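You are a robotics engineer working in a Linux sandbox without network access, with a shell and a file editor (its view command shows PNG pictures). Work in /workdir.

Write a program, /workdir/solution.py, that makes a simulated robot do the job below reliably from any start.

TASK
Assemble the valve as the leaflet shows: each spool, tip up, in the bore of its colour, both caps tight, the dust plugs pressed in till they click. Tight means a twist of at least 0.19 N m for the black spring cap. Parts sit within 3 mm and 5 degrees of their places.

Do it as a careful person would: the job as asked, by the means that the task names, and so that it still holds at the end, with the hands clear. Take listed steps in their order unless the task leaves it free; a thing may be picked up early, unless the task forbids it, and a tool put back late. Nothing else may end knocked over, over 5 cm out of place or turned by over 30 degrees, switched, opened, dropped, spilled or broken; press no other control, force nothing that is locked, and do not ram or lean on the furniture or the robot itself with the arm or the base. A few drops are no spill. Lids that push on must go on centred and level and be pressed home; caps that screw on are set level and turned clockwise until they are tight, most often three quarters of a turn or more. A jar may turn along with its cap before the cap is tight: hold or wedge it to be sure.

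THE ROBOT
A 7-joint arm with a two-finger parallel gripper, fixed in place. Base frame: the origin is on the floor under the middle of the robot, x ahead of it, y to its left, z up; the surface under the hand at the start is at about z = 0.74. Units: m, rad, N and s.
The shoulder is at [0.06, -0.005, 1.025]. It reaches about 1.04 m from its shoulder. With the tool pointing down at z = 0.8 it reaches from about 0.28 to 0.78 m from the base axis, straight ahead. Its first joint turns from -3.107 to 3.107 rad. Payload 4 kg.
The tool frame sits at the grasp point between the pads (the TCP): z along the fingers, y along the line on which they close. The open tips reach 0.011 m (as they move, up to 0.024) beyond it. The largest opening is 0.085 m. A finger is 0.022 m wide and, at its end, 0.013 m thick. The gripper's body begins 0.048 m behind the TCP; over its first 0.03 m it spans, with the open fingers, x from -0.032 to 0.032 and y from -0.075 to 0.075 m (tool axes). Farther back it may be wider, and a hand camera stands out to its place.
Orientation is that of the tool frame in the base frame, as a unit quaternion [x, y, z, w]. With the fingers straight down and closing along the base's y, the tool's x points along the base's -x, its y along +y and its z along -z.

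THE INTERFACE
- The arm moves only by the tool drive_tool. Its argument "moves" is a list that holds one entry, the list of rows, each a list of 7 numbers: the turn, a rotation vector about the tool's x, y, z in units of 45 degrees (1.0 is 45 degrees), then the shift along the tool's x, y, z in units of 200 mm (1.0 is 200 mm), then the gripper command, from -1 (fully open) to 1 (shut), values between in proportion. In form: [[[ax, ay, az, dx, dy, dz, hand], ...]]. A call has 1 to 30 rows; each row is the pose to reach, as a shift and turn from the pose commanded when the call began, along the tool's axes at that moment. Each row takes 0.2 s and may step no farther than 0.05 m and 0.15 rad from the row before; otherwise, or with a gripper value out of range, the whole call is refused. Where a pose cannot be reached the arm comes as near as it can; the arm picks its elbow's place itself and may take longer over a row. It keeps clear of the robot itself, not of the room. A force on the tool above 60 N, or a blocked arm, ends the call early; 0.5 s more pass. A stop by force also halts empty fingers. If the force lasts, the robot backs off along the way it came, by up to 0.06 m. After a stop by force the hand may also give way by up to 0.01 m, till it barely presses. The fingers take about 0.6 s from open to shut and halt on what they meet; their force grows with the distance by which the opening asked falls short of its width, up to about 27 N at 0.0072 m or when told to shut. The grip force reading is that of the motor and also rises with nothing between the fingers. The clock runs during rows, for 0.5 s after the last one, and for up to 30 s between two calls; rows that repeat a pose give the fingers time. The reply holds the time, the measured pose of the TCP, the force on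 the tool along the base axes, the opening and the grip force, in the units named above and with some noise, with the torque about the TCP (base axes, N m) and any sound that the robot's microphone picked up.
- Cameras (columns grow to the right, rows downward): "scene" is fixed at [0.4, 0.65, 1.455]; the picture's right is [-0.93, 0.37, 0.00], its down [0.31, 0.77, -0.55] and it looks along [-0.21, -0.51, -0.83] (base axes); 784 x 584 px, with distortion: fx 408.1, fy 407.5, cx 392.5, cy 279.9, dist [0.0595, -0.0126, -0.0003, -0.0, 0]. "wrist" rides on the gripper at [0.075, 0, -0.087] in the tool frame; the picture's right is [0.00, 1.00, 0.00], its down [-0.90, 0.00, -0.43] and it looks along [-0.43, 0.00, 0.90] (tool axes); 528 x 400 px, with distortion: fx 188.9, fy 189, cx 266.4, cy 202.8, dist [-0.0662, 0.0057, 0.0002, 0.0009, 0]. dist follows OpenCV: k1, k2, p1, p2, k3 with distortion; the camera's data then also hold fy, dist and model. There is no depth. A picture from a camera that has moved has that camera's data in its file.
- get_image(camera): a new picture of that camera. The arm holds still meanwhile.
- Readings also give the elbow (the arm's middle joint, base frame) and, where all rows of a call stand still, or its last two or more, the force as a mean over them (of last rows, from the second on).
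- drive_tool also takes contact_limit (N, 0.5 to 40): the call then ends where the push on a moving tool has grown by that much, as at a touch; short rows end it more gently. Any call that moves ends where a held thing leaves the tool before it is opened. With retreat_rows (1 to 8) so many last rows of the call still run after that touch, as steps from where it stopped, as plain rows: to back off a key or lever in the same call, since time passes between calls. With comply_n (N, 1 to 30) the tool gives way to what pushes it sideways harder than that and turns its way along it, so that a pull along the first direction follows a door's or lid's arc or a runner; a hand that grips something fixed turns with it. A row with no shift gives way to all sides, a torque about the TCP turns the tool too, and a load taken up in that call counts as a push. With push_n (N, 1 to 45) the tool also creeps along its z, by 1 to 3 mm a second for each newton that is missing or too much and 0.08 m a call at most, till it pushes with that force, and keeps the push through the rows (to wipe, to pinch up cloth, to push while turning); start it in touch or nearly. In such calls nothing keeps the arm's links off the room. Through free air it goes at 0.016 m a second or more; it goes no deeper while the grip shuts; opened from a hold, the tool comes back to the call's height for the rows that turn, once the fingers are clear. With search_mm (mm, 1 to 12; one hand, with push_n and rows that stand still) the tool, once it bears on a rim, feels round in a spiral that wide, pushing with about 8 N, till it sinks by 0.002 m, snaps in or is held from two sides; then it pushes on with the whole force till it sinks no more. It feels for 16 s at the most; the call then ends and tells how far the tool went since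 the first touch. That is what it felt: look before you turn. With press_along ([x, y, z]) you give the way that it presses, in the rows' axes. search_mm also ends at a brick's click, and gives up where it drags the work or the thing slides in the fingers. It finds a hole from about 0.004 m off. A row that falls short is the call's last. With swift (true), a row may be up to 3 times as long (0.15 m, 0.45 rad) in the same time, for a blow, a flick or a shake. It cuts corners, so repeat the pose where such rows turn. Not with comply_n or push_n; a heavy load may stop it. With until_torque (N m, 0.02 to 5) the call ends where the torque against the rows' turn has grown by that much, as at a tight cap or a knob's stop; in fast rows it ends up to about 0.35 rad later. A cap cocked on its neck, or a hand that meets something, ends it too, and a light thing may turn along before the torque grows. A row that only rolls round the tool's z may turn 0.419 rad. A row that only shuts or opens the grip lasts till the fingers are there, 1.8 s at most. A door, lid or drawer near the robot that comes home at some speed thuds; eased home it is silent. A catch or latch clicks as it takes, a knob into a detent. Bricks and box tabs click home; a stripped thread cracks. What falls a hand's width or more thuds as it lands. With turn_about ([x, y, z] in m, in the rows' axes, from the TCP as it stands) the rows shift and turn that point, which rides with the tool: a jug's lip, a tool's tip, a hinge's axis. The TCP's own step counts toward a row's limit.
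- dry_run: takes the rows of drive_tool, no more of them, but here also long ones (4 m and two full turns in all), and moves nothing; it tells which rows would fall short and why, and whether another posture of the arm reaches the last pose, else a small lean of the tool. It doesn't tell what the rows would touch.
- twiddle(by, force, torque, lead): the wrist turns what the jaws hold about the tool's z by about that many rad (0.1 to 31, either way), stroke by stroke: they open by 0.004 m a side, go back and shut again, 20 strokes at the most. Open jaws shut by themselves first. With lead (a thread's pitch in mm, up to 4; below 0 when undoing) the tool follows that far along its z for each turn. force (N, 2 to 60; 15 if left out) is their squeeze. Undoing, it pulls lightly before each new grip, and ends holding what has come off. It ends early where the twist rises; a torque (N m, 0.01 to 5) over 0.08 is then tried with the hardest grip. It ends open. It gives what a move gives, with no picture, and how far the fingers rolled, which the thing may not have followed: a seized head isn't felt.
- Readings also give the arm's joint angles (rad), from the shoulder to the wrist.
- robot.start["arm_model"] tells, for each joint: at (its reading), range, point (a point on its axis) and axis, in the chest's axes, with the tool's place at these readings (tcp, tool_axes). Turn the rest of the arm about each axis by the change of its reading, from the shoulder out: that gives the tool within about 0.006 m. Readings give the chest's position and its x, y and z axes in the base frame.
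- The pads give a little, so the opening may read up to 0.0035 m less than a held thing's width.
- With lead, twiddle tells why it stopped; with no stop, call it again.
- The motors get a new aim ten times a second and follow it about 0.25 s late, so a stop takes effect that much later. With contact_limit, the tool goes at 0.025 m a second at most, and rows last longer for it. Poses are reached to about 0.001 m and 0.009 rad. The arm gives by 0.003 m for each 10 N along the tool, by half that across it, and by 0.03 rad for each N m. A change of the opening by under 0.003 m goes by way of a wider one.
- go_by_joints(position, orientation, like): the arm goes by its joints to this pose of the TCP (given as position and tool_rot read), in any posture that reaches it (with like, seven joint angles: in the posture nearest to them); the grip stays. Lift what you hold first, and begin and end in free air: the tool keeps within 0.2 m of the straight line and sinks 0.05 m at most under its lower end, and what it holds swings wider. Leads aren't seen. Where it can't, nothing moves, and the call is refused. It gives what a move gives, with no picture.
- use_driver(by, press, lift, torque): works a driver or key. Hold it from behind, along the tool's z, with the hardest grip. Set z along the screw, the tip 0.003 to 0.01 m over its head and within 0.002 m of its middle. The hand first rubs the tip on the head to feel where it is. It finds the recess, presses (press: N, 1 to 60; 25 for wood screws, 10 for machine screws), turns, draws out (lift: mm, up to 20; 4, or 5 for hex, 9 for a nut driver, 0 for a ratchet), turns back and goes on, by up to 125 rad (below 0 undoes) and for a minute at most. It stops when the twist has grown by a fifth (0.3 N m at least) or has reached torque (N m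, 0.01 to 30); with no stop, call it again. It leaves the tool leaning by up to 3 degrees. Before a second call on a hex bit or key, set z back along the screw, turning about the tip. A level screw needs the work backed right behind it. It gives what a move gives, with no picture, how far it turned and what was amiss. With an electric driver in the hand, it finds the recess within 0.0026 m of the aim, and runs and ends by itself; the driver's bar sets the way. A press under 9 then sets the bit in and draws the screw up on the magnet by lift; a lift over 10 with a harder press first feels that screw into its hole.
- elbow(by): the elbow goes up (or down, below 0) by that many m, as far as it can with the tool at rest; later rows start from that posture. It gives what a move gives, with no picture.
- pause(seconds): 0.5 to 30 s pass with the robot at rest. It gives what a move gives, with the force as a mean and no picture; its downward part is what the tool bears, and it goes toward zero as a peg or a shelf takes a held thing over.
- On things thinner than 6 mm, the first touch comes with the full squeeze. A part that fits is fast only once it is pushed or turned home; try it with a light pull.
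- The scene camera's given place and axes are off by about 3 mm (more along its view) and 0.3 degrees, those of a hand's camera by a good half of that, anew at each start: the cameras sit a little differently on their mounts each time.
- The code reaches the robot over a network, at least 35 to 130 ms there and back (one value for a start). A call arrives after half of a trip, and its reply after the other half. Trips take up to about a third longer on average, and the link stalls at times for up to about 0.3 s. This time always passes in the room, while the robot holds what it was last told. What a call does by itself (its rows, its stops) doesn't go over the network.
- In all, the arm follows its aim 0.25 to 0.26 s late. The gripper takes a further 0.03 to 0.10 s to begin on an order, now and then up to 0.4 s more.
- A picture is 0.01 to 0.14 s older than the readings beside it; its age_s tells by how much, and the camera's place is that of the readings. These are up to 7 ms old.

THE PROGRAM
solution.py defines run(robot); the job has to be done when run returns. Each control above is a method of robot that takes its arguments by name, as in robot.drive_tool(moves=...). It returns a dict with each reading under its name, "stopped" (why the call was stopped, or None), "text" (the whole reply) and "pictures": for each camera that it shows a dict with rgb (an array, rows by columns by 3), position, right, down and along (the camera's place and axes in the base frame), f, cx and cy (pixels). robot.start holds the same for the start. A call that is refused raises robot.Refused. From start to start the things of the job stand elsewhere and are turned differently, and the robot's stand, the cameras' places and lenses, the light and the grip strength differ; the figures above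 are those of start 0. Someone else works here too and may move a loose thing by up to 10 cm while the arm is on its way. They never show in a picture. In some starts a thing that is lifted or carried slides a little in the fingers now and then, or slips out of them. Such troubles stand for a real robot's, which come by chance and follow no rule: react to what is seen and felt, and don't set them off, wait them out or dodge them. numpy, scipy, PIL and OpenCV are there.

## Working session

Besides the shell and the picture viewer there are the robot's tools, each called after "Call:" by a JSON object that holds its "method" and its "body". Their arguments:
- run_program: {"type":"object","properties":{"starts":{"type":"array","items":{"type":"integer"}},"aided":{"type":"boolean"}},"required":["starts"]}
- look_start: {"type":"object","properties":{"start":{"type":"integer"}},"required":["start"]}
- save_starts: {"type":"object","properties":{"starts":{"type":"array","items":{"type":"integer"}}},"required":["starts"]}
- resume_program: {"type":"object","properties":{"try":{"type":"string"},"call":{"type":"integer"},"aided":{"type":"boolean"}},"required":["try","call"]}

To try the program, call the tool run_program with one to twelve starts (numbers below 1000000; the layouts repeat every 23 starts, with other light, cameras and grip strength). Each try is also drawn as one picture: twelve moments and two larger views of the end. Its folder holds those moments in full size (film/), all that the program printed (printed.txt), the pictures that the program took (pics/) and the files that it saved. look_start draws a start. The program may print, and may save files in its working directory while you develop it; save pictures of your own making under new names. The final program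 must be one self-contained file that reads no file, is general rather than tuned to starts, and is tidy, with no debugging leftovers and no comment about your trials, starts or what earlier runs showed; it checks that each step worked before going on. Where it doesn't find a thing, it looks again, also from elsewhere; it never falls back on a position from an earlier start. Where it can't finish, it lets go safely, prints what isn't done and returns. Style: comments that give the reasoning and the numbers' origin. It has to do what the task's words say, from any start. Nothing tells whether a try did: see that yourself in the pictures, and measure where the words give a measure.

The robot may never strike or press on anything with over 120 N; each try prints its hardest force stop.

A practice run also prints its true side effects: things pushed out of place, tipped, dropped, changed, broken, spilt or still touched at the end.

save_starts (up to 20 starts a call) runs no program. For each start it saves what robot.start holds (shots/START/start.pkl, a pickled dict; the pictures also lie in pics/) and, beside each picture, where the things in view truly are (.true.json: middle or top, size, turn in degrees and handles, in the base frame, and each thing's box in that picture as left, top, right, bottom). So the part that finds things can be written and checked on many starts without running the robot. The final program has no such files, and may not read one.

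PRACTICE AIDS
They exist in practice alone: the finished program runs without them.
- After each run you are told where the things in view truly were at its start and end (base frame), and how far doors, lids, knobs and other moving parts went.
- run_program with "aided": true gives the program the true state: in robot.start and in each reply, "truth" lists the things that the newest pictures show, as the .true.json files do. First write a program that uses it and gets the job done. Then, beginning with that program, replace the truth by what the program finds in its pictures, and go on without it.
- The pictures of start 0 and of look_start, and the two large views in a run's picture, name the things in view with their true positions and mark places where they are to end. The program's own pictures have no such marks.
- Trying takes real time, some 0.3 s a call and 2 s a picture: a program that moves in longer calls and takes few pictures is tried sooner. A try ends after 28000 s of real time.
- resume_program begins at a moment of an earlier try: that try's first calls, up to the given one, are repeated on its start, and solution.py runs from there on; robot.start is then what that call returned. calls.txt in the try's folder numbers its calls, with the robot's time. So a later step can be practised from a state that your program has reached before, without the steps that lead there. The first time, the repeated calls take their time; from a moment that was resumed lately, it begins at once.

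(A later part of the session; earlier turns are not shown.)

Call:
{"method": "run_program", "body": {"starts": [1012,1013,1014,1015,1016,1017,1018,1019,1020,1021,1022,1023], "aided": false}}

```text
start 1012: the program ran to its end; ended at 663 s after 285 calls; force stops 0; side effects: none; picture: runs/027_start1012/film.png
truly, at the start (base frame, m): blue-tipped spool middle [0.31, 0.611, 0.803], turned -18.0 degrees; orange wiper ring middle [0.182, 0.478, 0.744], turned 90.0 degrees; green spring middle [0.578, 0.305, 0.755], turned -4.0 degrees; yellow-tipped spool middle [0.243, 0.633, 0.803], turned -18.0 degrees; orange wiper ring middle [0.095, 0.559, 0.744], turned 76.0 degrees; green spring middle [0.302, 0.348, 0.755], turned -143.0 degrees; black spring cap middle [0.509, 0.437, 0.767], turned -142.0 degrees; black spring cap middle [0.369, 0.24, 0.767], turned 155.0 degrees; red dust plug middle [0.292, 0.446, 0.752], turned 43.0 degrees; red dust plug middle [0.557, 0.236, 0.752], turned -171.0 degrees; red dust plug middle [0.722, 0.17, 0.752], turned 96.0 degrees; dust plug rack middle [0.498, 0.145, 0.749], turned -45.0 degrees
truly, at the end (base frame, m): black spring cap middle [0.416, 0.431, 0.853], turned -117.0 degrees; black spring cap middle [0.473, 0.374, 0.853], turned 162.0 degrees; red dust plug middle [0.37, 0.395, 0.829], turned -5.0 degrees; red dust plug middle [0.404, 0.361, 0.829], turned -149.0 degrees; red dust plug middle [0.438, 0.327, 0.829], turned 122.0 degrees; dust plug rack middle [0.498, 0.145, 0.749], turned -45.0 degrees; leaflet middle [0.595, 0.643, 0.873], turned -38.0 degrees; graded spool pallet middle [0.277, 0.622, 0.757], turned -18.0 degrees
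The valve is assembled.

start 1013: the program ran to its end; ended at 707 s after 312 calls; force stops 0; side effects: none; picture: runs/027_start1013/film.png
truly, at the start (base frame, m): blue-tipped spool middle [0.198, 0.763, 0.803], turned -40.0 degrees; orange wiper ring middle [0.047, 0.581, 0.744], turned -124.0 degrees; green spring middle [-0.011, 0.657, 0.755], turned 158.0 degrees; yellow-tipped spool middle [0.144, 0.808, 0.803], turned -40.0 degrees; orange wiper ring middle [0.132, 0.634, 0.744], turned 54.0 degrees; green spring middle [0.312, 0.738, 0.755], turned -155.0 degrees; black spring cap middle [0.46, 0.433, 0.767], turned 59.0 degrees; black spring cap middle [0.562, 0.319, 0.767], turned -166.0 degrees; red dust plug middle [0.495, 0.207, 0.752], turned 78.0 degrees; red dust plug middle [0.248, 0.466, 0.752], turned -100.0 degrees; red dust plug middle [0.323, 0.405, 0.752], turned 106.0 degrees; graded spool pallet middle [0.171, 0.785, 0.757], turned -40.0 degrees
truly, at the end (base frame, m): black spring cap middle [0.31, 0.607, 0.853], turned 84.0 degrees; black spring cap middle [0.367, 0.551, 0.853], turned -134.0 degrees; red dust plug middle [0.332, 0.504, 0.829], turned 114.0 degrees; red dust plug middle [0.264, 0.572, 0.829], turned -98.0 degrees; red dust plug middle [0.298, 0.538, 0.829], turned 64.0 degrees; dust plug rack middle [0.392, 0.322, 0.749], turned -45.0 degrees; leaflet middle [0.592, 0.732, 0.873], turned -57.0 degrees; graded spool pallet middle [0.171, 0.785, 0.757], turned -40.0 degrees
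The valve is assembled.

start 1014: the program ran to its end; ended at 711 s after 310 calls; force stops 0; side effects: none; picture: runs/027_start1014/film.png
truly, at the start (base frame, m): blue-tipped spool middle [0.316, 0.679, 0.803], turned -25.0 degrees; orange wiper ring middle [0.173, 0.542, 0.744], turned -138.0 degrees; green spring middle [0.097, 0.657, 0.755], turned 64.0 degrees; yellow-tipped spool middle [0.253, 0.709, 0.803], turned -25.0 degrees; orange wiper ring middle [0.428, 0.585, 0.744], turned -86.0 degrees; green spring middle [0.285, 0.34, 0.755], turned -127.0 degrees; black spring cap middle [0.612, 0.257, 0.767], turned -61.0 degrees; black spring cap middle [0.539, 0.546, 0.767], turned 4.0 degrees; red dust plug middle [0.357, 0.392, 0.752], turned -139.0 degrees; red dust plug middle [0.54, 0.372, 0.752], turned 168.0 degrees; red dust plug middle [0.555, 0.444, 0.752], turned -71.0 degrees; dust plug rack middle [0.498, 0.216, 0.749], turned -45.0 degrees
truly, at the end (base frame, m): black spring cap middle [0.473, 0.445, 0.853], turned -27.0 degrees; black spring cap middle [0.416, 0.501, 0.853], turned 3.0 degrees; red dust plug middle [0.404, 0.432, 0.829], turned -126.0 degrees; red dust plug middle [0.438, 0.398, 0.829], turned -139.0 degrees; red dust plug middle [0.37, 0.466, 0.829], turned -49.0 degrees; dust plug rack middle [0.498, 0.216, 0.749], turned -45.0 degrees; leaflet middle [0.744, 0.582, 0.873], turned -43.0 degrees; graded spool pallet middle [0.285, 0.694, 0.757], turned -25.0 degrees
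The valve is assembled.

start 1015: the program ran to its end; ended at 754 s after 344 calls; force stops 0; side effects: none; picture: runs/027_start1015/film.png
truly, at the start (base frame, m): blue-tipped spool middle [0.77, 0.189, 0.803], turned -87.0 degrees; orange wiper ring middle [0.673, 0.23, 0.744], turned 103.0 degrees; green spring middle [0.455, 0.284, 0.755], turned -40.0 degrees; yellow-tipped spool middle [0.767, 0.259, 0.803], turned -87.0 degrees; orange wiper ring middle [0.497, -0.039, 0.744], turned 72.0 degrees; green spring middle [0.724, -0.061, 0.755], turned 46.0 degrees; black spring cap middle [0.661, -0.265, 0.767], turned -51.0 degrees; black spring cap middle [0.796, -0.288, 0.767], turned 73.0 degrees; red dust plug middle [0.528, 0.04, 0.752], turned -84.0 degrees; red dust plug middle [0.439, -0.33, 0.752], turned 171.0 degrees; red dust plug middle [0.736, -0.151, 0.752], turned -136.0 degrees; graded spool pallet middle [0.768, 0.224, 0.757], turned -87.0 degrees
truly, at the end (base frame, m): black spring cap middle [0.649, 0.06, 0.853], turned -18.0 degrees; black spring cap middle [0.649, -0.02, 0.853], turned 97.0 degrees; red dust plug middle [0.591, 0.068, 0.829], turned -59.0 degrees; red dust plug middle [0.591, -0.028, 0.829], turned -151.0 degrees; red dust plug middle [0.591, 0.02, 0.829], turned -121.0 degrees; dust plug rack middle [0.505, -0.2, 0.749], turned -90.0 degrees; graded spool pallet middle [0.768, 0.224, 0.757], turned -87.0 degrees; leaflet middle [0.967, -0.081, 0.873], turned -93.0 degrees
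spring cap: it slipped out of the fingers
The valve is assembled.

start 1016: the program ran to its end; ended at 743 s after 331 calls; force stops 0; side effects: none; picture: runs/027_start1016/film.png
truly, at the start (base frame, m): blue-tipped spool middle [0.406, 0.54, 0.803], turned -69.0 degrees; orange wiper ring middle [0.38, 0.448, 0.744], turned -30.0 degrees; green spring middle [0.59, 0.403, 0.755], turned 3.0 degrees; yellow-tipped spool middle [0.381, 0.606, 0.803], turned -69.0 degrees; orange wiper ring middle [0.28, 0.329, 0.744], turned -79.0 degrees; green spring middle [0.218, 0.4, 0.755], turned -154.0 degrees; black spring cap middle [0.481, 0.072, 0.767], turned -137.0 degrees; black spring cap middle [0.614, -0.054, 0.767], turned -65.0 degrees; red dust plug middle [0.41, 0.233, 0.752], turned -115.0 degrees; red dust plug middle [0.717, 0.188, 0.752], turned -13.0 degrees; red dust plug middle [0.707, 0.066, 0.752], turned -78.0 degrees; dust plug rack middle [0.569, 0.074, 0.749], turned -45.0 degrees
truly, at the end (base frame, m): black spring cap middle [0.487, 0.36, 0.853], turned -100.0 degrees; black spring cap middle [0.544, 0.303, 0.853], turned -21.0 degrees; red dust plug middle [0.44, 0.325, 0.829], turned -108.0 degrees; red dust plug middle [0.474, 0.291, 0.829], turned 5.0 degrees; red dust plug middle [0.508, 0.257, 0.829], turned -53.0 degrees; dust plug rack middle [0.569, 0.074, 0.749], turned -45.0 degrees; leaflet middle [0.749, 0.447, 0.873], turned -43.0 degrees; graded spool pallet middle [0.394, 0.573, 0.757], turned -69.0 degrees
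The valve is assembled.

start 1017: the program ran to its end; ended at 728 s after 306 calls; force stops 0; side effects: none; picture: runs/027_start1017/film.png
truly, at the start (base frame, m): blue-tipped spool middle [0.663, 0.383, 0.803], turned -123.0 degrees; orange wiper ring middle [0.483, 0.247, 0.744], turned 16.0 degrees; green spring middle [0.56, -0.002, 0.755], turned -150.0 degrees; yellow-tipped spool middle [0.701, 0.441, 0.803], turned -123.0 degrees; orange wiper ring middle [0.398, 0.464, 0.744], turned 170.0 degrees; green spring middle [0.516, 0.38, 0.755], turned 94.0 degrees; black spring cap middle [0.658, -0.149, 0.767], turned -123.0 degrees; black spring cap middle [0.474, 0.161, 0.767], turned 7.0 degrees; red dust plug middle [0.537, -0.131, 0.752], turned 110.0 degrees; red dust plug middle [0.493, -0.165, 0.752], turned 72.0 degrees; red dust plug middle [0.447, -0.196, 0.752], turned -3.0 degrees; graded spool pallet middle [0.682, 0.412, 0.757], turned -123.0 degrees; dust plug rack middle [0.455, -0.05, 0.749], turned -90.0 degrees
truly, at the end (base frame, m): black spring cap middle [0.599, 0.13, 0.853], turned -92.0 degrees; black spring cap middle [0.599, 0.21, 0.852], turned 15.0 degrees; red dust plug middle [0.541, 0.218, 0.829], turned 149.0 degrees; red dust plug middle [0.541, 0.17, 0.829], turned 105.0 degrees; red dust plug middle [0.541, 0.122, 0.829], turned 38.0 degrees; dust plug rack middle [0.455, -0.05, 0.749], turned -90.0 degrees; leaflet middle [0.843, 0.083, 0.873], turned -97.0 degrees; graded spool pallet middle [0.682, 0.412, 0.757], turned -123.0 degrees
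blue spool: it slipped out of the fingers
The valve is assembled.

start 1018: the program ran to its end; ended at 712 s after 313 calls; force stops 0; side effects: none; picture: runs/027_start1018/film.png
truly, at the start (base frame, m): blue-tipped spool middle [0.514, 0.415, 0.803], turned -108.0 degrees; orange wiper ring middle [0.374, 0.513, 0.744], turned -66.0 degrees; green spring middle [0.298, 0.46, 0.755], turned 109.0 degrees; yellow-tipped spool middle [0.535, 0.482, 0.803], turned -108.0 degrees; orange wiper ring middle [0.335, 0.387, 0.744], turned -41.0 degrees; green spring middle [0.296, 0.196, 0.755], turned 90.0 degrees; black spring cap middle [0.383, 0.131, 0.767], turned -37.0 degrees; black spring cap middle [0.333, -0.175, 0.767], turned -120.0 degrees; red dust plug middle [0.477, -0.038, 0.752], turned 18.0 degrees; red dust plug middle [0.354, 0.242, 0.752], turned -18.0 degrees; red dust plug middle [0.57, 0.119, 0.752], turned -60.0 degrees; graded spool pallet middle [0.524, 0.448, 0.757], turned -108.0 degrees
truly, at the end (base frame, m): black spring cap middle [0.499, 0.21, 0.853], turned -16.0 degrees; black spring cap middle [0.499, 0.13, 0.853], turned -64.0 degrees; red dust plug middle [0.441, 0.122, 0.829], turned 67.0 degrees; red dust plug middle [0.441, 0.17, 0.829], turned -40.0 degrees; red dust plug middle [0.441, 0.218, 0.829], turned -37.0 degrees; dust plug rack middle [0.355, -0.05, 0.749], turned -90.0 degrees; leaflet middle [0.776, 0.147, 0.873], turned -87.0 degrees; graded spool pallet middle [0.524, 0.448, 0.757], turned -108.0 degrees
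The valve is assembled.

start 1019: the program ran to its end; ended at 724 s after 325 calls; force stops 0; side effects: none; picture: runs/027_start1019/film.png
truly, at the start (base frame, m): blue-tipped spool middle [0.169, 0.637, 0.803], turned -39.0 degrees; orange wiper ring middle [0.249, 0.826, 0.744], turned -38.0 degrees; green spring middle [0.294, 0.644, 0.755], turned 159.0 degrees; yellow-tipped spool middle [0.114, 0.68, 0.803], turned -39.0 degrees; orange wiper ring middle [0.078, 0.561, 0.744], turned 169.0 degrees; green spring middle [0.13, 0.423, 0.755], turned -33.0 degrees; black spring cap middle [0.42, 0.42, 0.767], turned 126.0 degrees; black spring cap middle [0.509, 0.179, 0.767], turned -20.0 degrees; red dust plug middle [0.311, 0.234, 0.752], turned -180.0 degrees; red dust plug middle [0.496, 0.27, 0.752], turned 28.0 degrees; red dust plug middle [0.22, 0.41, 0.752], turned -39.0 degrees; dust plug rack middle [0.357, 0.286, 0.749], turned -45.0 degrees
truly, at the end (base frame, m): black spring cap middle [0.275, 0.572, 0.853], turned 135.0 degrees; black spring cap middle [0.332, 0.515, 0.853], turned 20.0 degrees; red dust plug middle [0.262, 0.503, 0.829], turned -162.0 degrees; red dust plug middle [0.296, 0.469, 0.829], turned 59.0 degrees; red dust plug middle [0.228, 0.537, 0.829], turned -35.0 degrees; dust plug rack middle [0.357, 0.286, 0.749], turned -45.0 degrees; graded spool pallet middle [0.141, 0.658, 0.757], turned -39.0 degrees; leaflet middle [0.591, 0.698, 0.873], turned -47.0 degrees
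The valve is assembled.

start 1020: the program ran to its end; ended at 697 s after 314 calls; force stops 0; side effects: none; picture: runs/027_start1020/film.png
truly, at the start (base frame, m): blue-tipped spool middle [0.375, 0.633, 0.803], turned -68.0 degrees; orange wiper ring middle [0.273, 0.527, 0.744], turned 133.0 degrees; green spring middle [0.244, 0.328, 0.755], turned -32.0 degrees; yellow-tipped spool middle [0.349, 0.698, 0.803], turned -68.0 degrees; orange wiper ring middle [0.306, 0.364, 0.744], turned -141.0 degrees; green spring middle [0.137, 0.497, 0.755], turned -91.0 degrees; black spring cap middle [0.31, 0.251, 0.767], turned -64.0 degrees; black spring cap middle [0.703, 0.212, 0.767], turned -119.0 degrees; red dust plug middle [0.545, 0.341, 0.752], turned 115.0 degrees; red dust plug middle [0.688, 0.36, 0.752], turned -79.0 degrees; red dust plug middle [0.528, 0.21, 0.752], turned -95.0 degrees; dust plug rack middle [0.463, 0.18, 0.749], turned -45.0 degrees
truly, at the end (base frame, m): black spring cap middle [0.381, 0.466, 0.853], turned -51.0 degrees; black spring cap middle [0.438, 0.409, 0.853], turned -87.0 degrees; red dust plug middle [0.334, 0.431, 0.829], turned 137.0 degrees; red dust plug middle [0.402, 0.363, 0.829], turned -62.0 degrees; red dust plug middle [0.368, 0.397, 0.829], turned -67.0 degrees; dust plug rack middle [0.463, 0.18, 0.749], turned -45.0 degrees; graded spool pallet middle [0.362, 0.666, 0.757], turned -68.0 degrees; leaflet middle [0.648, 0.649, 0.873], turned -45.0 degrees
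The valve is assembled.

start 1021: the program ran to its end; ended at 732 s after 325 calls; force stops 0; side effects: none; picture: runs/027_start1021/film.png
truly, at the start (base frame, m): blue-tipped spool middle [0.687, 0.254, 0.803], turned -92.0 degrees; orange wiper ring middle [0.742, 0.489, 0.744], turned -21.0 degrees; green spring middle [0.665, 0.025, 0.755], turned 18.0 degrees; yellow-tipped spool middle [0.69, 0.324, 0.803], turned -92.0 degrees; orange wiper ring middle [0.505, 0.325, 0.744], turned 10.0 degrees; green spring middle [0.581, 0.315, 0.755], turned -37.0 degrees; black spring cap middle [0.557, -0.207, 0.767], turned -51.0 degrees; black spring cap middle [0.46, 0.115, 0.767], turned 84.0 degrees; red dust plug middle [0.522, -0.02, 0.752], turned -132.0 degrees; red dust plug middle [0.509, 0.2, 0.752], turned 34.0 degrees; red dust plug middle [0.715, -0.169, 0.752], turned -37.0 degrees; graded spool pallet middle [0.688, 0.289, 0.757], turned -92.0 degrees
truly, at the end (base frame, m): black spring cap middle [0.599, 0.08, 0.853], turned -17.0 degrees; black spring cap middle [0.599, 0.16, 0.853], turned 86.0 degrees; red dust plug middle [0.541, 0.12, 0.829], turned -146.0 degrees; red dust plug middle [0.541, 0.168, 0.829], turned -99.0 degrees; red dust plug middle [0.541, 0.072, 0.829], turned -14.0 degrees; dust plug rack middle [0.455, -0.1, 0.749], turned -90.0 degrees; graded spool pallet middle [0.688, 0.289, 0.757], turned -92.0 degrees; leaflet middle [0.877, 0.137, 0.873], turned -86.0 degrees
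The valve is assembled.

start 1022: the program ran to its end; ended at 660 s after 290 calls; force stops 0; side effects: none; picture: runs/027_start1022/film.png
truly, at the start (base frame, m): blue-tipped spool middle [0.441, 0.422, 0.803], turned -56.0 degrees; orange wiper ring middle [0.359, 0.367, 0.744], turned 173.0 degrees; green spring middle [0.492, 0.097, 0.755], turned 70.0 degrees; yellow-tipped spool middle [0.402, 0.48, 0.803], turned -56.0 degrees; orange wiper ring middle [0.298, 0.344, 0.744], turned 166.0 degrees; green spring middle [0.606, 0.281, 0.755], turned -25.0 degrees; black spring cap middle [0.451, 0.182, 0.767], turned -158.0 degrees; black spring cap middle [0.668, 0.017, 0.767], turned 32.0 degrees; red dust plug middle [0.665, -0.156, 0.752], turned -146.0 degrees; red dust plug middle [0.487, 0.006, 0.752], turned -86.0 degrees; red dust plug middle [0.685, 0.217, 0.752], turned 141.0 degrees; graded spool pallet middle [0.421, 0.451, 0.757], turned -56.0 degrees; leaflet middle [0.644, 0.493, 0.873], turned -38.0 degrees
truly, at the end (base frame, m): black spring cap middle [0.487, 0.289, 0.853], turned -167.0 degrees; black spring cap middle [0.544, 0.233, 0.853], turned 59.0 degrees; red dust plug middle [0.508, 0.186, 0.829], turned -109.0 degrees; red dust plug middle [0.474, 0.22, 0.829], turned -74.0 degrees; red dust plug middle [0.44, 0.254, 0.829], turned 156.0 degrees; dust plug rack middle [0.569, 0.004, 0.749], turned -45.0 degrees; graded spool pallet middle [0.421, 0.451, 0.757], turned -56.0 degrees; leaflet middle [0.644, 0.493, 0.873], turned -38.0 degrees
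The valve is assembled.

start 1023: the program ran to its end; ended at 728 s after 329 calls; force stops 0; side effects: none; picture: runs/027_start1023/film.png
truly, at the start (base frame, m): blue-tipped spool middle [0.664, -0.002, 0.803], turned -98.0 degrees; orange wiper ring middle [0.537, -0.144, 0.744], turned 153.0 degrees; green spring middle [0.479, -0.073, 0.755], turned -48.0 degrees; yellow-tipped spool middle [0.673, 0.067, 0.803], turned -98.0 degrees; orange wiper ring middle [0.433, -0.217, 0.744], turned 50.0 degrees; green spring middle [0.523, -0.276, 0.755], turned -167.0 degrees; black spring cap middle [0.766, -0.086, 0.767], turned 53.0 degrees; black spring cap middle [0.803, -0.207, 0.767], turned 78.0 degrees; red dust plug middle [0.727, -0.459, 0.752], turned -172.0 degrees; red dust plug middle [0.637, -0.334, 0.752], turned -167.0 degrees; red dust plug middle [0.484, -0.444, 0.75], turned -26.0 degrees
truly, at the end (base frame, m): black spring cap middle [0.649, -0.14, 0.852], turned 47.0 degrees; black spring cap middle [0.649, -0.22, 0.853], turned 76.0 degrees; red dust plug middle [0.591, -0.18, 0.829], turned -156.0 degrees; red dust plug middle [0.591, -0.132, 0.829], turned -151.0 degrees; red dust plug middle [0.591, -0.228, 0.829], turned 123.0 degrees; dust plug rack middle [0.534, -0.397, 0.749], turned -76.0 degrees; graded spool pallet middle [0.669, 0.032, 0.757], turned -98.0 degrees; leaflet middle [0.965, -0.233, 0.873], turned -88.0 degrees
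The valve is assembled.
```

View /workdir/runs/027_start1017/film.png

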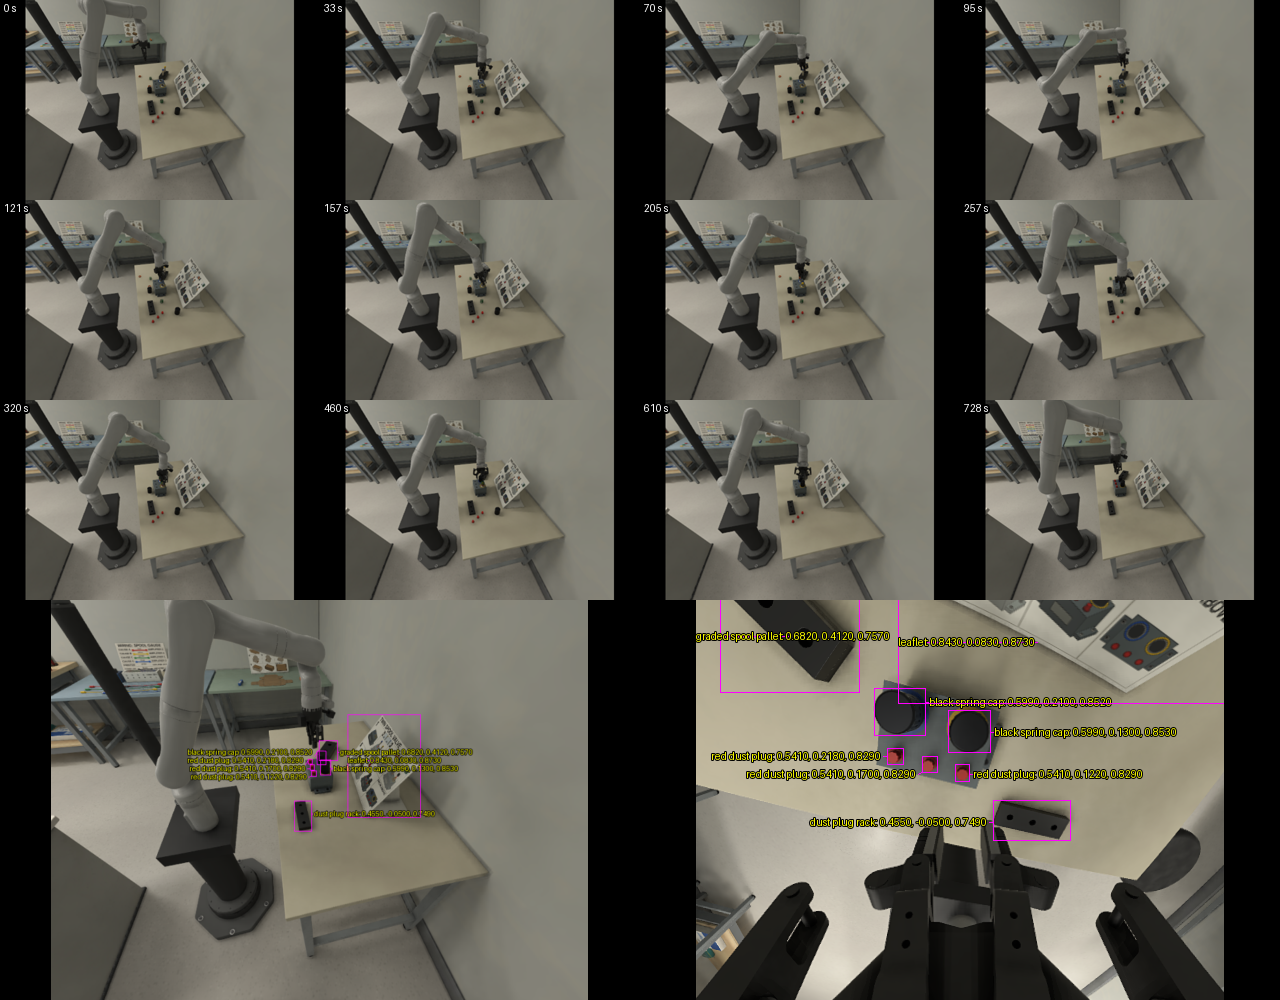

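```bash
cd /workdir; ls runs/027_start1017 runs/027_start1017/film; head -5 runs/027_start1017/calls.txt | cut -c1-300; grep -n -i twiddle runs/027_start1017/calls.txt | cut -c1-400
```

```text
runs/027_start1017:
calls.txt
film
film.png
pics
printed.txt
solution.py

runs/027_start1017/film:
00_0s.png
01_33s.png
02_70s.png
03_95s.png
04_121s.png
05_157s.png
06_205s.png
07_257s.png
08_320s.png
09_460s.png
10_610s.png
11_728s.png
1 0.9 s drive_tool
2 7.9 s drive_tool
3 8.1 s get_image
4 11.9 s drive_tool
5 12.2 s get_image
201:201 432.8 s twiddle
202:202 460.2 s twiddle
236:236 578.7 s twiddle
237:237 606.0 s twiddle
```

Call:
{"method": "run_program", "body": {"starts": [1024,1025,1026,1027,1028,1029,1030,1031,1032,1033,1034,1035], "aided": false}}

```text
start 1024: the program ran to its end; ended at 691 s after 299 calls; force stops 0; side effects: none; picture: runs/028_start1024/film.png
truly, at the start (base frame, m): blue-tipped spool middle [0.164, 0.676, 0.803], turned -56.0 degrees; orange wiper ring middle [-0.065, 0.586, 0.744], turned -167.0 degrees; green spring middle [0.257, 0.347, 0.755], turned -39.0 degrees; yellow-tipped spool middle [0.125, 0.734, 0.803], turned -56.0 degrees; orange wiper ring middle [0.211, 0.603, 0.744], turned -25.0 degrees; green spring middle [0.296, 0.594, 0.755], turned 74.0 degrees; black spring cap middle [0.331, 0.53, 0.767], turned -103.0 degrees; black spring cap middle [0.434, 0.28, 0.767], turned 140.0 degrees; red dust plug middle [0.606, 0.274, 0.752], turned 15.0 degrees; red dust plug middle [0.511, 0.172, 0.752], turned -5.0 degrees; red dust plug middle [0.458, 0.408, 0.752], turned 37.0 degrees; dust plug rack middle [0.357, 0.216, 0.749], turned -45.0 degrees
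truly, at the end (base frame, m): black spring cap middle [0.275, 0.501, 0.853], turned -75.0 degrees; black spring cap middle [0.332, 0.445, 0.853], turned 165.0 degrees; red dust plug middle [0.262, 0.432, 0.829], turned 45.0 degrees; red dust plug middle [0.296, 0.398, 0.829], turned 33.0 degrees; red dust plug middle [0.228, 0.466, 0.829], turned 61.0 degrees; dust plug rack middle [0.357, 0.216, 0.749], turned -45.0 degrees; leaflet middle [0.51, 0.642, 0.873], turned -49.0 degrees; graded spool pallet middle [0.145, 0.705, 0.757], turned -56.0 degrees
The valve is assembled.

start 1025: the program ran to its end; ended at 729 s after 333 calls; force stops 0; side effects: none; picture: runs/028_start1025/film.png
truly, at the start (base frame, m): blue-tipped spool middle [0.237, 0.554, 0.803], turned -43.0 degrees; orange wiper ring middle [0.292, 0.397, 0.744], turned 175.0 degrees; green spring middle [0.505, 0.238, 0.755], turned -9.0 degrees; yellow-tipped spool middle [0.185, 0.601, 0.803], turned -43.0 degrees; orange wiper ring middle [0.379, 0.715, 0.744], turned 81.0 degrees; green spring middle [0.135, 0.442, 0.755], turned -153.0 degrees; black spring cap middle [0.623, 0.315, 0.767], turned 90.0 degrees; black spring cap middle [0.316, 0.32, 0.767], turned 128.0 degrees; red dust plug middle [0.608, 0.21, 0.752], turned 95.0 degrees; red dust plug middle [0.587, 0.154, 0.752], turned 23.0 degrees; red dust plug middle [0.445, 0.094, 0.752], turned -83.0 degrees; dust plug rack middle [0.498, 0.145, 0.749], turned -45.0 degrees
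truly, at the end (base frame, m): black spring cap middle [0.473, 0.374, 0.853], turned 106.0 degrees; black spring cap middle [0.416, 0.431, 0.853], turned 130.0 degrees; red dust plug middle [0.37, 0.395, 0.829], turned 127.0 degrees; red dust plug middle [0.404, 0.361, 0.829], turned 54.0 degrees; red dust plug middle [0.438, 0.327, 0.829], turned -56.0 degrees; dust plug rack middle [0.498, 0.145, 0.749], turned -45.0 degrees; leaflet middle [0.717, 0.584, 0.873], turned -45.0 degrees; graded spool pallet middle [0.211, 0.578, 0.757], turned -43.0 degrees
The valve is assembled.

start 1026: the program ran to its end; ended at 720 s after 308 calls; force stops 0; side effects: none; picture: runs/028_start1026/film.png
truly, at the start (base frame, m): blue-tipped spool middle [0.195, 0.542, 0.803], turned -9.0 degrees; orange wiper ring middle [0.262, 0.782, 0.744], turned 128.0 degrees; green spring middle [0.3, 0.638, 0.755], turned 162.0 degrees; yellow-tipped spool middle [0.126, 0.553, 0.803], turned -9.0 degrees; orange wiper ring middle [0.32, 0.347, 0.744], turned -144.0 degrees; green spring middle [0.536, 0.357, 0.755], turned 52.0 degrees; black spring cap middle [0.543, 0.209, 0.767], turned 121.0 degrees; black spring cap middle [0.397, 0.148, 0.767], turned -116.0 degrees; red dust plug middle [0.289, 0.267, 0.752], turned -116.0 degrees; red dust plug middle [0.491, 0.431, 0.752], turned 1.0 degrees; red dust plug middle [0.253, 0.31, 0.752], turned 26.0 degrees; graded spool pallet middle [0.16, 0.547, 0.757], turned -9.0 degrees
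truly, at the end (base frame, m): black spring cap middle [0.381, 0.466, 0.853], turned 162.0 degrees; black spring cap middle [0.438, 0.409, 0.853], turned -89.0 degrees; red dust plug middle [0.402, 0.363, 0.829], turned -119.0 degrees; red dust plug middle [0.334, 0.431, 0.829], turned 29.0 degrees; red dust plug middle [0.368, 0.397, 0.829], turned 20.0 degrees; leaflet middle [0.566, 0.566, 0.873], turned -45.0 degrees; dust plug rack middle [0.463, 0.18, 0.749], turned -45.0 degrees; graded spool pallet middle [0.16, 0.547, 0.757], turned -9.0 degrees
The valve is assembled.

start 1027: the program ran to its end; ended at 692 s after 295 calls; force stops 0; side effects: none; picture: runs/028_start1027/film.png
truly, at the start (base frame, m): blue-tipped spool middle [0.261, 0.725, 0.803], turned -15.0 degrees; orange wiper ring middle [0.126, 0.648, 0.744], turned 153.0 degrees; green spring middle [0.101, 0.45, 0.755], turned 127.0 degrees; yellow-tipped spool middle [0.193, 0.743, 0.803], turned -15.0 degrees; orange wiper ring middle [0.188, 0.509, 0.744], turned -46.0 degrees; green spring middle [0.234, 0.385, 0.755], turned -108.0 degrees; black spring cap middle [0.559, 0.369, 0.767], turned -124.0 degrees; black spring cap middle [0.467, 0.501, 0.767], turned -98.0 degrees; red dust plug middle [0.611, 0.252, 0.752], turned -93.0 degrees; red dust plug middle [0.646, 0.336, 0.752], turned -178.0 degrees; red dust plug middle [0.501, 0.19, 0.752], turned 91.0 degrees; dust plug rack middle [0.392, 0.251, 0.749], turned -45.0 degrees
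truly, at the end (base frame, m): black spring cap middle [0.367, 0.48, 0.853], turned -102.0 degrees; black spring cap middle [0.31, 0.537, 0.853], turned -77.0 degrees; red dust plug middle [0.332, 0.434, 0.829], turned -60.0 degrees; red dust plug middle [0.264, 0.501, 0.829], turned -140.0 degrees; red dust plug middle [0.298, 0.467, 0.829], turned 131.0 degrees; dust plug rack middle [0.392, 0.251, 0.749], turned -45.0 degrees; leaflet middle [0.584, 0.654, 0.873], turned -43.0 degrees; graded spool pallet middle [0.227, 0.734, 0.757], turned -15.0 degrees
The valve is assembled.

start 1028: the program ran to its end; ended at 708 s after 308 calls; force stops 0; side effects: none; picture: runs/028_start1028/film.png
truly, at the start (base frame, m): blue-tipped spool middle [0.207, 0.607, 0.803], turned -76.0 degrees; orange wiper ring middle [0.087, 0.752, 0.744], turned -36.0 degrees; green spring middle [0.522, 0.494, 0.755], turned -66.0 degrees; yellow-tipped spool middle [0.189, 0.675, 0.803], turned -76.0 degrees; orange wiper ring middle [0.042, 0.682, 0.744], turned -140.0 degrees; green spring middle [0.284, 0.484, 0.755], turned 154.0 degrees; black spring cap middle [0.311, 0.413, 0.767], turned -152.0 degrees; black spring cap middle [0.557, 0.443, 0.767], turned -125.0 degrees; red dust plug middle [0.458, 0.444, 0.752], turned -123.0 degrees; red dust plug middle [0.511, 0.352, 0.752], turned 153.0 degrees; red dust plug middle [0.55, 0.372, 0.752], turned -38.0 degrees
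truly, at the end (base frame, m): black spring cap middle [0.381, 0.607, 0.853], turned -144.0 degrees; black spring cap middle [0.438, 0.551, 0.853], turned -109.0 degrees; red dust plug middle [0.334, 0.572, 0.829], turned -39.0 degrees; red dust plug middle [0.368, 0.538, 0.829], turned 175.0 degrees; red dust plug middle [0.402, 0.504, 0.829], turned -20.0 degrees; dust plug rack middle [0.463, 0.322, 0.749], turned -45.0 degrees; graded spool pallet middle [0.198, 0.641, 0.757], turned -76.0 degrees; leaflet middle [0.701, 0.706, 0.873], turned -54.0 degrees
spring: the fingers shut to 0 mm, not 29
The valve is assembled.

start 1029: the program ran to its end; ended at 714 s after 321 calls; force stops 0; side effects: none; picture: runs/028_start1029/film.png
truly, at the start (base frame, m): blue-tipped spool middle [0.339, 0.663, 0.803], turned -69.0 degrees; orange wiper ring middle [0.214, 0.433, 0.744], turned -83.0 degrees; green spring middle [0.56, 0.55, 0.755], turned 49.0 degrees; yellow-tipped spool middle [0.314, 0.729, 0.803], turned -69.0 degrees; orange wiper ring middle [0.543, 0.37, 0.744], turned 159.0 degrees; green spring middle [0.299, 0.386, 0.755], turned 40.0 degrees; black spring cap middle [0.388, 0.265, 0.767], turned 132.0 degrees; black spring cap middle [0.65, 0.267, 0.767], turned 23.0 degrees; red dust plug middle [0.628, 0.108, 0.752], turned -145.0 degrees; red dust plug middle [0.591, 0.34, 0.752], turned -54.0 degrees; red dust plug middle [0.628, 0.168, 0.752], turned -17.0 degrees
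truly, at the end (base frame, m): black spring cap middle [0.416, 0.501, 0.853], turned 150.0 degrees; black spring cap middle [0.473, 0.445, 0.853], turned 47.0 degrees; red dust plug middle [0.438, 0.398, 0.829], turned -109.0 degrees; red dust plug middle [0.37, 0.466, 0.829], turned -30.0 degrees; red dust plug middle [0.404, 0.432, 0.829], turned 18.0 degrees; dust plug rack middle [0.498, 0.216, 0.749], turned -45.0 degrees; leaflet middle [0.698, 0.625, 0.873], turned -43.0 degrees; graded spool pallet middle [0.327, 0.696, 0.757], turned -69.0 degrees
The valve is assembled.

start 1030: the program ran to its end; ended at 765 s after 335 calls; force stops 0; side effects: none; picture: runs/028_start1030/film.png
truly, at the start (base frame, m): blue-tipped spool middle [0.631, 0.304, 0.803], turned -106.0 degrees; orange wiper ring middle [0.754, 0.349, 0.744], turned 53.0 degrees; green spring middle [0.464, 0.373, 0.755], turned 71.0 degrees; yellow-tipped spool middle [0.65, 0.371, 0.803], turned -106.0 degrees; orange wiper ring middle [0.505, 0.075, 0.744], turned 35.0 degrees; green spring middle [0.475, 0.45, 0.755], turned 42.0 degrees; black spring cap middle [0.716, 0.135, 0.767], turned -3.0 degrees; black spring cap middle [0.58, -0.061, 0.767], turned -104.0 degrees; red dust plug middle [0.614, -0.115, 0.752], turned 94.0 degrees; red dust plug middle [0.431, 0.052, 0.752], turned -57.0 degrees; red dust plug middle [0.491, 0.079, 0.761], turned 81.0 degrees
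truly, at the end (base frame, m): black spring cap middle [0.649, 0.16, 0.853], turned 2.0 degrees; black spring cap middle [0.649, 0.08, 0.853], turned -89.0 degrees; red dust plug middle [0.591, 0.072, 0.829], turned 113.0 degrees; red dust plug middle [0.591, 0.12, 0.829], turned -53.0 degrees; red dust plug middle [0.591, 0.168, 0.829], turned 89.0 degrees; dust plug rack middle [0.505, -0.1, 0.749], turned -90.0 degrees; graded spool pallet middle [0.64, 0.337, 0.757], turned -106.0 degrees; leaflet middle [0.922, 0.167, 0.873], turned -97.0 degrees
The valve is assembled.

start 1031: the program ran to its end; ended at 671 s after 284 calls; force stops 0; side effects: none; picture: runs/028_start1031/film.png
truly, at the start (base frame, m): blue-tipped spool middle [0.692, -0.298, 0.803], turned -146.0 degrees; orange wiper ring middle [0.364, -0.231, 0.744], turned -3.0 degrees; green spring middle [0.577, -0.176, 0.755], turned -21.0 degrees; yellow-tipped spool middle [0.75, -0.259, 0.803], turned -146.0 degrees; orange wiper ring middle [0.712, -0.049, 0.744], turned 77.0 degrees; green spring middle [0.531, -0.403, 0.755], turned -149.0 degrees; black spring cap middle [0.431, -0.483, 0.767], turned 66.0 degrees; black spring cap middle [0.11, -0.484, 0.767], turned 159.0 degrees; red dust plug middle [0.481, -0.208, 0.752], turned -58.0 degrees; red dust plug middle [0.358, -0.443, 0.752], turned 176.0 degrees; red dust plug middle [0.369, -0.349, 0.752], turned -168.0 degrees; dust plug rack middle [0.251, -0.392, 0.749], turned -135.0 degrees
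truly, at the end (base frame, m): black spring cap middle [0.537, -0.31, 0.853], turned 86.0 degrees; black spring cap middle [0.48, -0.367, 0.853], turned -155.0 degrees; red dust plug middle [0.501, -0.264, 0.829], turned -47.0 degrees; red dust plug middle [0.433, -0.332, 0.829], turned -169.0 degrees; red dust plug middle [0.467, -0.298, 0.829], turned 136.0 degrees; dust plug rack middle [0.251, -0.392, 0.749], turned -135.0 degrees; graded spool pallet middle [0.721, -0.279, 0.757], turned -146.0 degrees; leaflet middle [0.746, -0.509, 0.873], turned -135.0 degrees
The valve is assembled.

start 1032: the program ran to its end; ended at 719 s after 321 calls; force stops 0; side effects: none; picture: runs/028_start1032/film.png
truly, at the start (base frame, m): blue-tipped spool middle [0.356, 0.674, 0.803], turned -21.0 degrees; orange wiper ring middle [0.202, 0.771, 0.744], turned 160.0 degrees; green spring middle [0.295, 0.459, 0.755], turned -23.0 degrees; yellow-tipped spool middle [0.29, 0.7, 0.803], turned -21.0 degrees; orange wiper ring middle [0.162, 0.677, 0.744], turned 83.0 degrees; green spring middle [0.505, 0.436, 0.755], turned -76.0 degrees; black spring cap middle [0.509, 0.342, 0.767], turned -64.0 degrees; black spring cap middle [0.595, 0.272, 0.767], turned 108.0 degrees; red dust plug middle [0.153, 0.455, 0.752], turned 162.0 degrees; red dust plug middle [0.444, 0.424, 0.752], turned 129.0 degrees; red dust plug middle [0.234, 0.445, 0.752], turned 26.0 degrees; dust plug rack middle [0.428, 0.286, 0.749], turned -45.0 degrees
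truly, at the end (base frame, m): black spring cap middle [0.346, 0.572, 0.853], turned -36.0 degrees; black spring cap middle [0.402, 0.516, 0.853], turned 139.0 degrees; red dust plug middle [0.367, 0.469, 0.829], turned 140.0 degrees; red dust plug middle [0.299, 0.537, 0.829], turned -152.0 degrees; red dust plug middle [0.333, 0.503, 0.829], turned 19.0 degrees; dust plug rack middle [0.428, 0.286, 0.749], turned -45.0 degrees; graded spool pallet middle [0.323, 0.687, 0.757], turned -21.0 degrees; leaflet middle [0.539, 0.774, 0.873], turned -55.0 degrees
The valve is assembled.

start 1033: the program ran to its end; ended at 685 s after 302 calls; force stops 0; side effects: none; picture: runs/028_start1033/film.png
truly, at the start (base frame, m): blue-tipped spool middle [0.624, -0.183, 0.803], turned -145.0 degrees; orange wiper ring middle [0.646, 0.012, 0.744], turned -139.0 degrees; green spring middle [0.766, -0.192, 0.755], turned -109.0 degrees; yellow-tipped spool middle [0.681, -0.142, 0.803], turned -145.0 degrees; orange wiper ring middle [0.545, -0.14, 0.744], turned 57.0 degrees; green spring middle [0.327, -0.288, 0.755], turned 135.0 degrees; black spring cap middle [0.326, -0.5, 0.767], turned -12.0 degrees; black spring cap middle [0.246, -0.699, 0.767], turned -62.0 degrees; red dust plug middle [0.387, -0.23, 0.752], turned 125.0 degrees; red dust plug middle [0.174, -0.449, 0.752], turned 105.0 degrees; red dust plug middle [0.569, -0.443, 0.752], turned -69.0 degrees; dust plug rack middle [0.251, -0.463, 0.749], turned -135.0 degrees
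truly, at the end (base frame, m): black spring cap middle [0.537, -0.381, 0.853], turned 13.0 degrees; black spring cap middle [0.48, -0.438, 0.853], turned -29.0 degrees; red dust plug middle [0.467, -0.368, 0.829], turned 119.0 degrees; red dust plug middle [0.433, -0.402, 0.829], turned 134.0 degrees; red dust plug middle [0.501, -0.334, 0.829], turned -79.0 degrees; dust plug rack middle [0.251, -0.463, 0.749], turned -135.0 degrees; leaflet middle [0.706, -0.549, 0.873], turned -135.0 degrees; graded spool pallet middle [0.653, -0.163, 0.757], turned -145.0 degrees
The valve is assembled.

start 1034: the program ran to its end; ended at 725 s after 304 calls; force stops 0; side effects: none; picture: runs/028_start1034/film.png
truly, at the start (base frame, m): blue-tipped spool middle [0.607, 0.49, 0.803], turned -55.0 degrees; green spring middle [0.428, 0.067, 0.755], turned -42.0 degrees; yellow-tipped spool middle [0.567, 0.547, 0.803], turned -55.0 degrees; orange wiper ring middle [0.705, 0.223, 0.744], turned -12.0 degrees; green spring middle [0.442, -0.055, 0.755], turned -56.0 degrees; black spring cap middle [0.494, -0.191, 0.767], turned -5.0 degrees; black spring cap middle [0.457, 0.155, 0.767], turned -139.0 degrees; red dust plug middle [0.548, 0.114, 0.752], turned 113.0 degrees; red dust plug middle [0.599, 0.041, 0.752], turned 76.0 degrees; red dust plug middle [0.712, 0.105, 0.752], turned -34.0 degrees
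truly, at the end (base frame, m): black spring cap middle [0.649, 0.18, 0.853], turned 37.0 degrees; black spring cap middle [0.649, 0.26, 0.853], turned -136.0 degrees; red dust plug middle [0.591, 0.22, 0.829], turned 70.0 degrees; red dust plug middle [0.591, 0.172, 0.829], turned 90.0 degrees; red dust plug middle [0.591, 0.268, 0.829], turned -9.0 degrees; dust plug rack middle [0.505, 0.0, 0.749], turned -90.0 degrees; leaflet middle [0.899, 0.101, 0.873], turned -75.0 degrees; graded spool pallet middle [0.587, 0.518, 0.757], turned -55.0 degrees
The valve is assembled.

start 1035: the program ran to its end; ended at 810 s after 369 calls; force stops 0; side effects: none; picture: runs/028_start1035/film.png
truly, at the start (base frame, m): blue-tipped spool middle [0.31, 0.611, 0.803], turned -18.0 degrees; orange wiper ring middle [0.182, 0.478, 0.744], turned 90.0 degrees; green spring middle [0.578, 0.305, 0.755], turned -4.0 degrees; yellow-tipped spool middle [0.243, 0.633, 0.803], turned -18.0 degrees; orange wiper ring middle [0.095, 0.559, 0.744], turned 76.0 degrees; green spring middle [0.302, 0.348, 0.755], turned -143.0 degrees; black spring cap middle [0.509, 0.437, 0.767], turned -142.0 degrees; black spring cap middle [0.369, 0.24, 0.767], turned 155.0 degrees; red dust plug middle [0.292, 0.446, 0.752], turned 43.0 degrees; red dust plug middle [0.557, 0.236, 0.752], turned -171.0 degrees; red dust plug middle [0.722, 0.17, 0.752], turned 96.0 degrees
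truly, at the end (base frame, m): black spring cap middle [0.416, 0.431, 0.853], turned -118.0 degrees; black spring cap middle [0.473, 0.374, 0.853], turned 165.0 degrees; red dust plug middle [0.37, 0.395, 0.829], turned -5.0 degrees; red dust plug middle [0.404, 0.361, 0.829], turned -150.0 degrees; red dust plug middle [0.438, 0.327, 0.829], turned 121.0 degrees; dust plug rack middle [0.498, 0.145, 0.749], turned -45.0 degrees; leaflet middle [0.595, 0.643, 0.873], turned -38.0 degrees; graded spool pallet middle [0.277, 0.622, 0.757], turned -18.0 degrees
blue spool: it slipped out of the fingers
The valve is assembled.
```

```bash
cd /workdir; ls runs/028_start1028/pics | head -8; ls runs/028_start1028/pics | wc -l; cat runs/028_start1028/pics/$(ls runs/028_start1028/pics | grep json | sed -n 5p) | head -c 700; echo; for d in runs/027_start* runs/028_start*; do cmp -s $d/solution.py solution.py && echo -n "same " ; echo $d $(grep -c get_image $d/calls.txt) $(ls $d/pics | grep -c 'wrist.png') $(grep -c twiddle $d/calls.txt); done
```

```text
000_scene.json
000_scene.png
000_wrist.json
000_wrist.png
004_wrist.json
004_wrist.png
006_wrist.json
006_wrist.png
118
{"position": [0.2379, 0.7092, 1.1095], "right": [0.697, -0.7171, 0.0051], "down": [-0.6635, -0.6421, 0.3839], "along": [-0.272, -0.271, -0.9233], "f": 188.9, "cx": 266.4, "cy": 202.8, "fy": 189.0, "dist": [-0.0662, 0.0057, 0.0002, 0.0009, 0], "model": "radial", "age_s": 0.042}
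same runs/027_start1012 52 53 4
same runs/027_start1013 54 55 4
same runs/027_start1014 56 57 4
same runs/027_start1015 60 61 4
same runs/027_start1016 56 57 4
same runs/027_start1017 58 59 4
same runs/027_start1018 56 57 4
same runs/027_start1019 56 57 4
same runs/027_start1020 54 55 4
same runs/027_start1021 54 55 4
same runs/027_start1022 51 52 4
same runs/027_start1023 54 55 4
same runs/028_start1024 51 52 4
same runs/028_start1025 54 55 4
same runs/028_start1026 54 55 4
same runs/028_start1027 56 57 4
same runs/028_start1028 57 58 4
same runs/028_start1029 52 53 4
same runs/028_start1030 57 58 4
same runs/028_start1031 53 54 4
same runs/028_start1032 55 56 4
same runs/028_start1033 51 52 4
same runs/028_start1034 53 54 4
same runs/028_start1035 64 65 4
```

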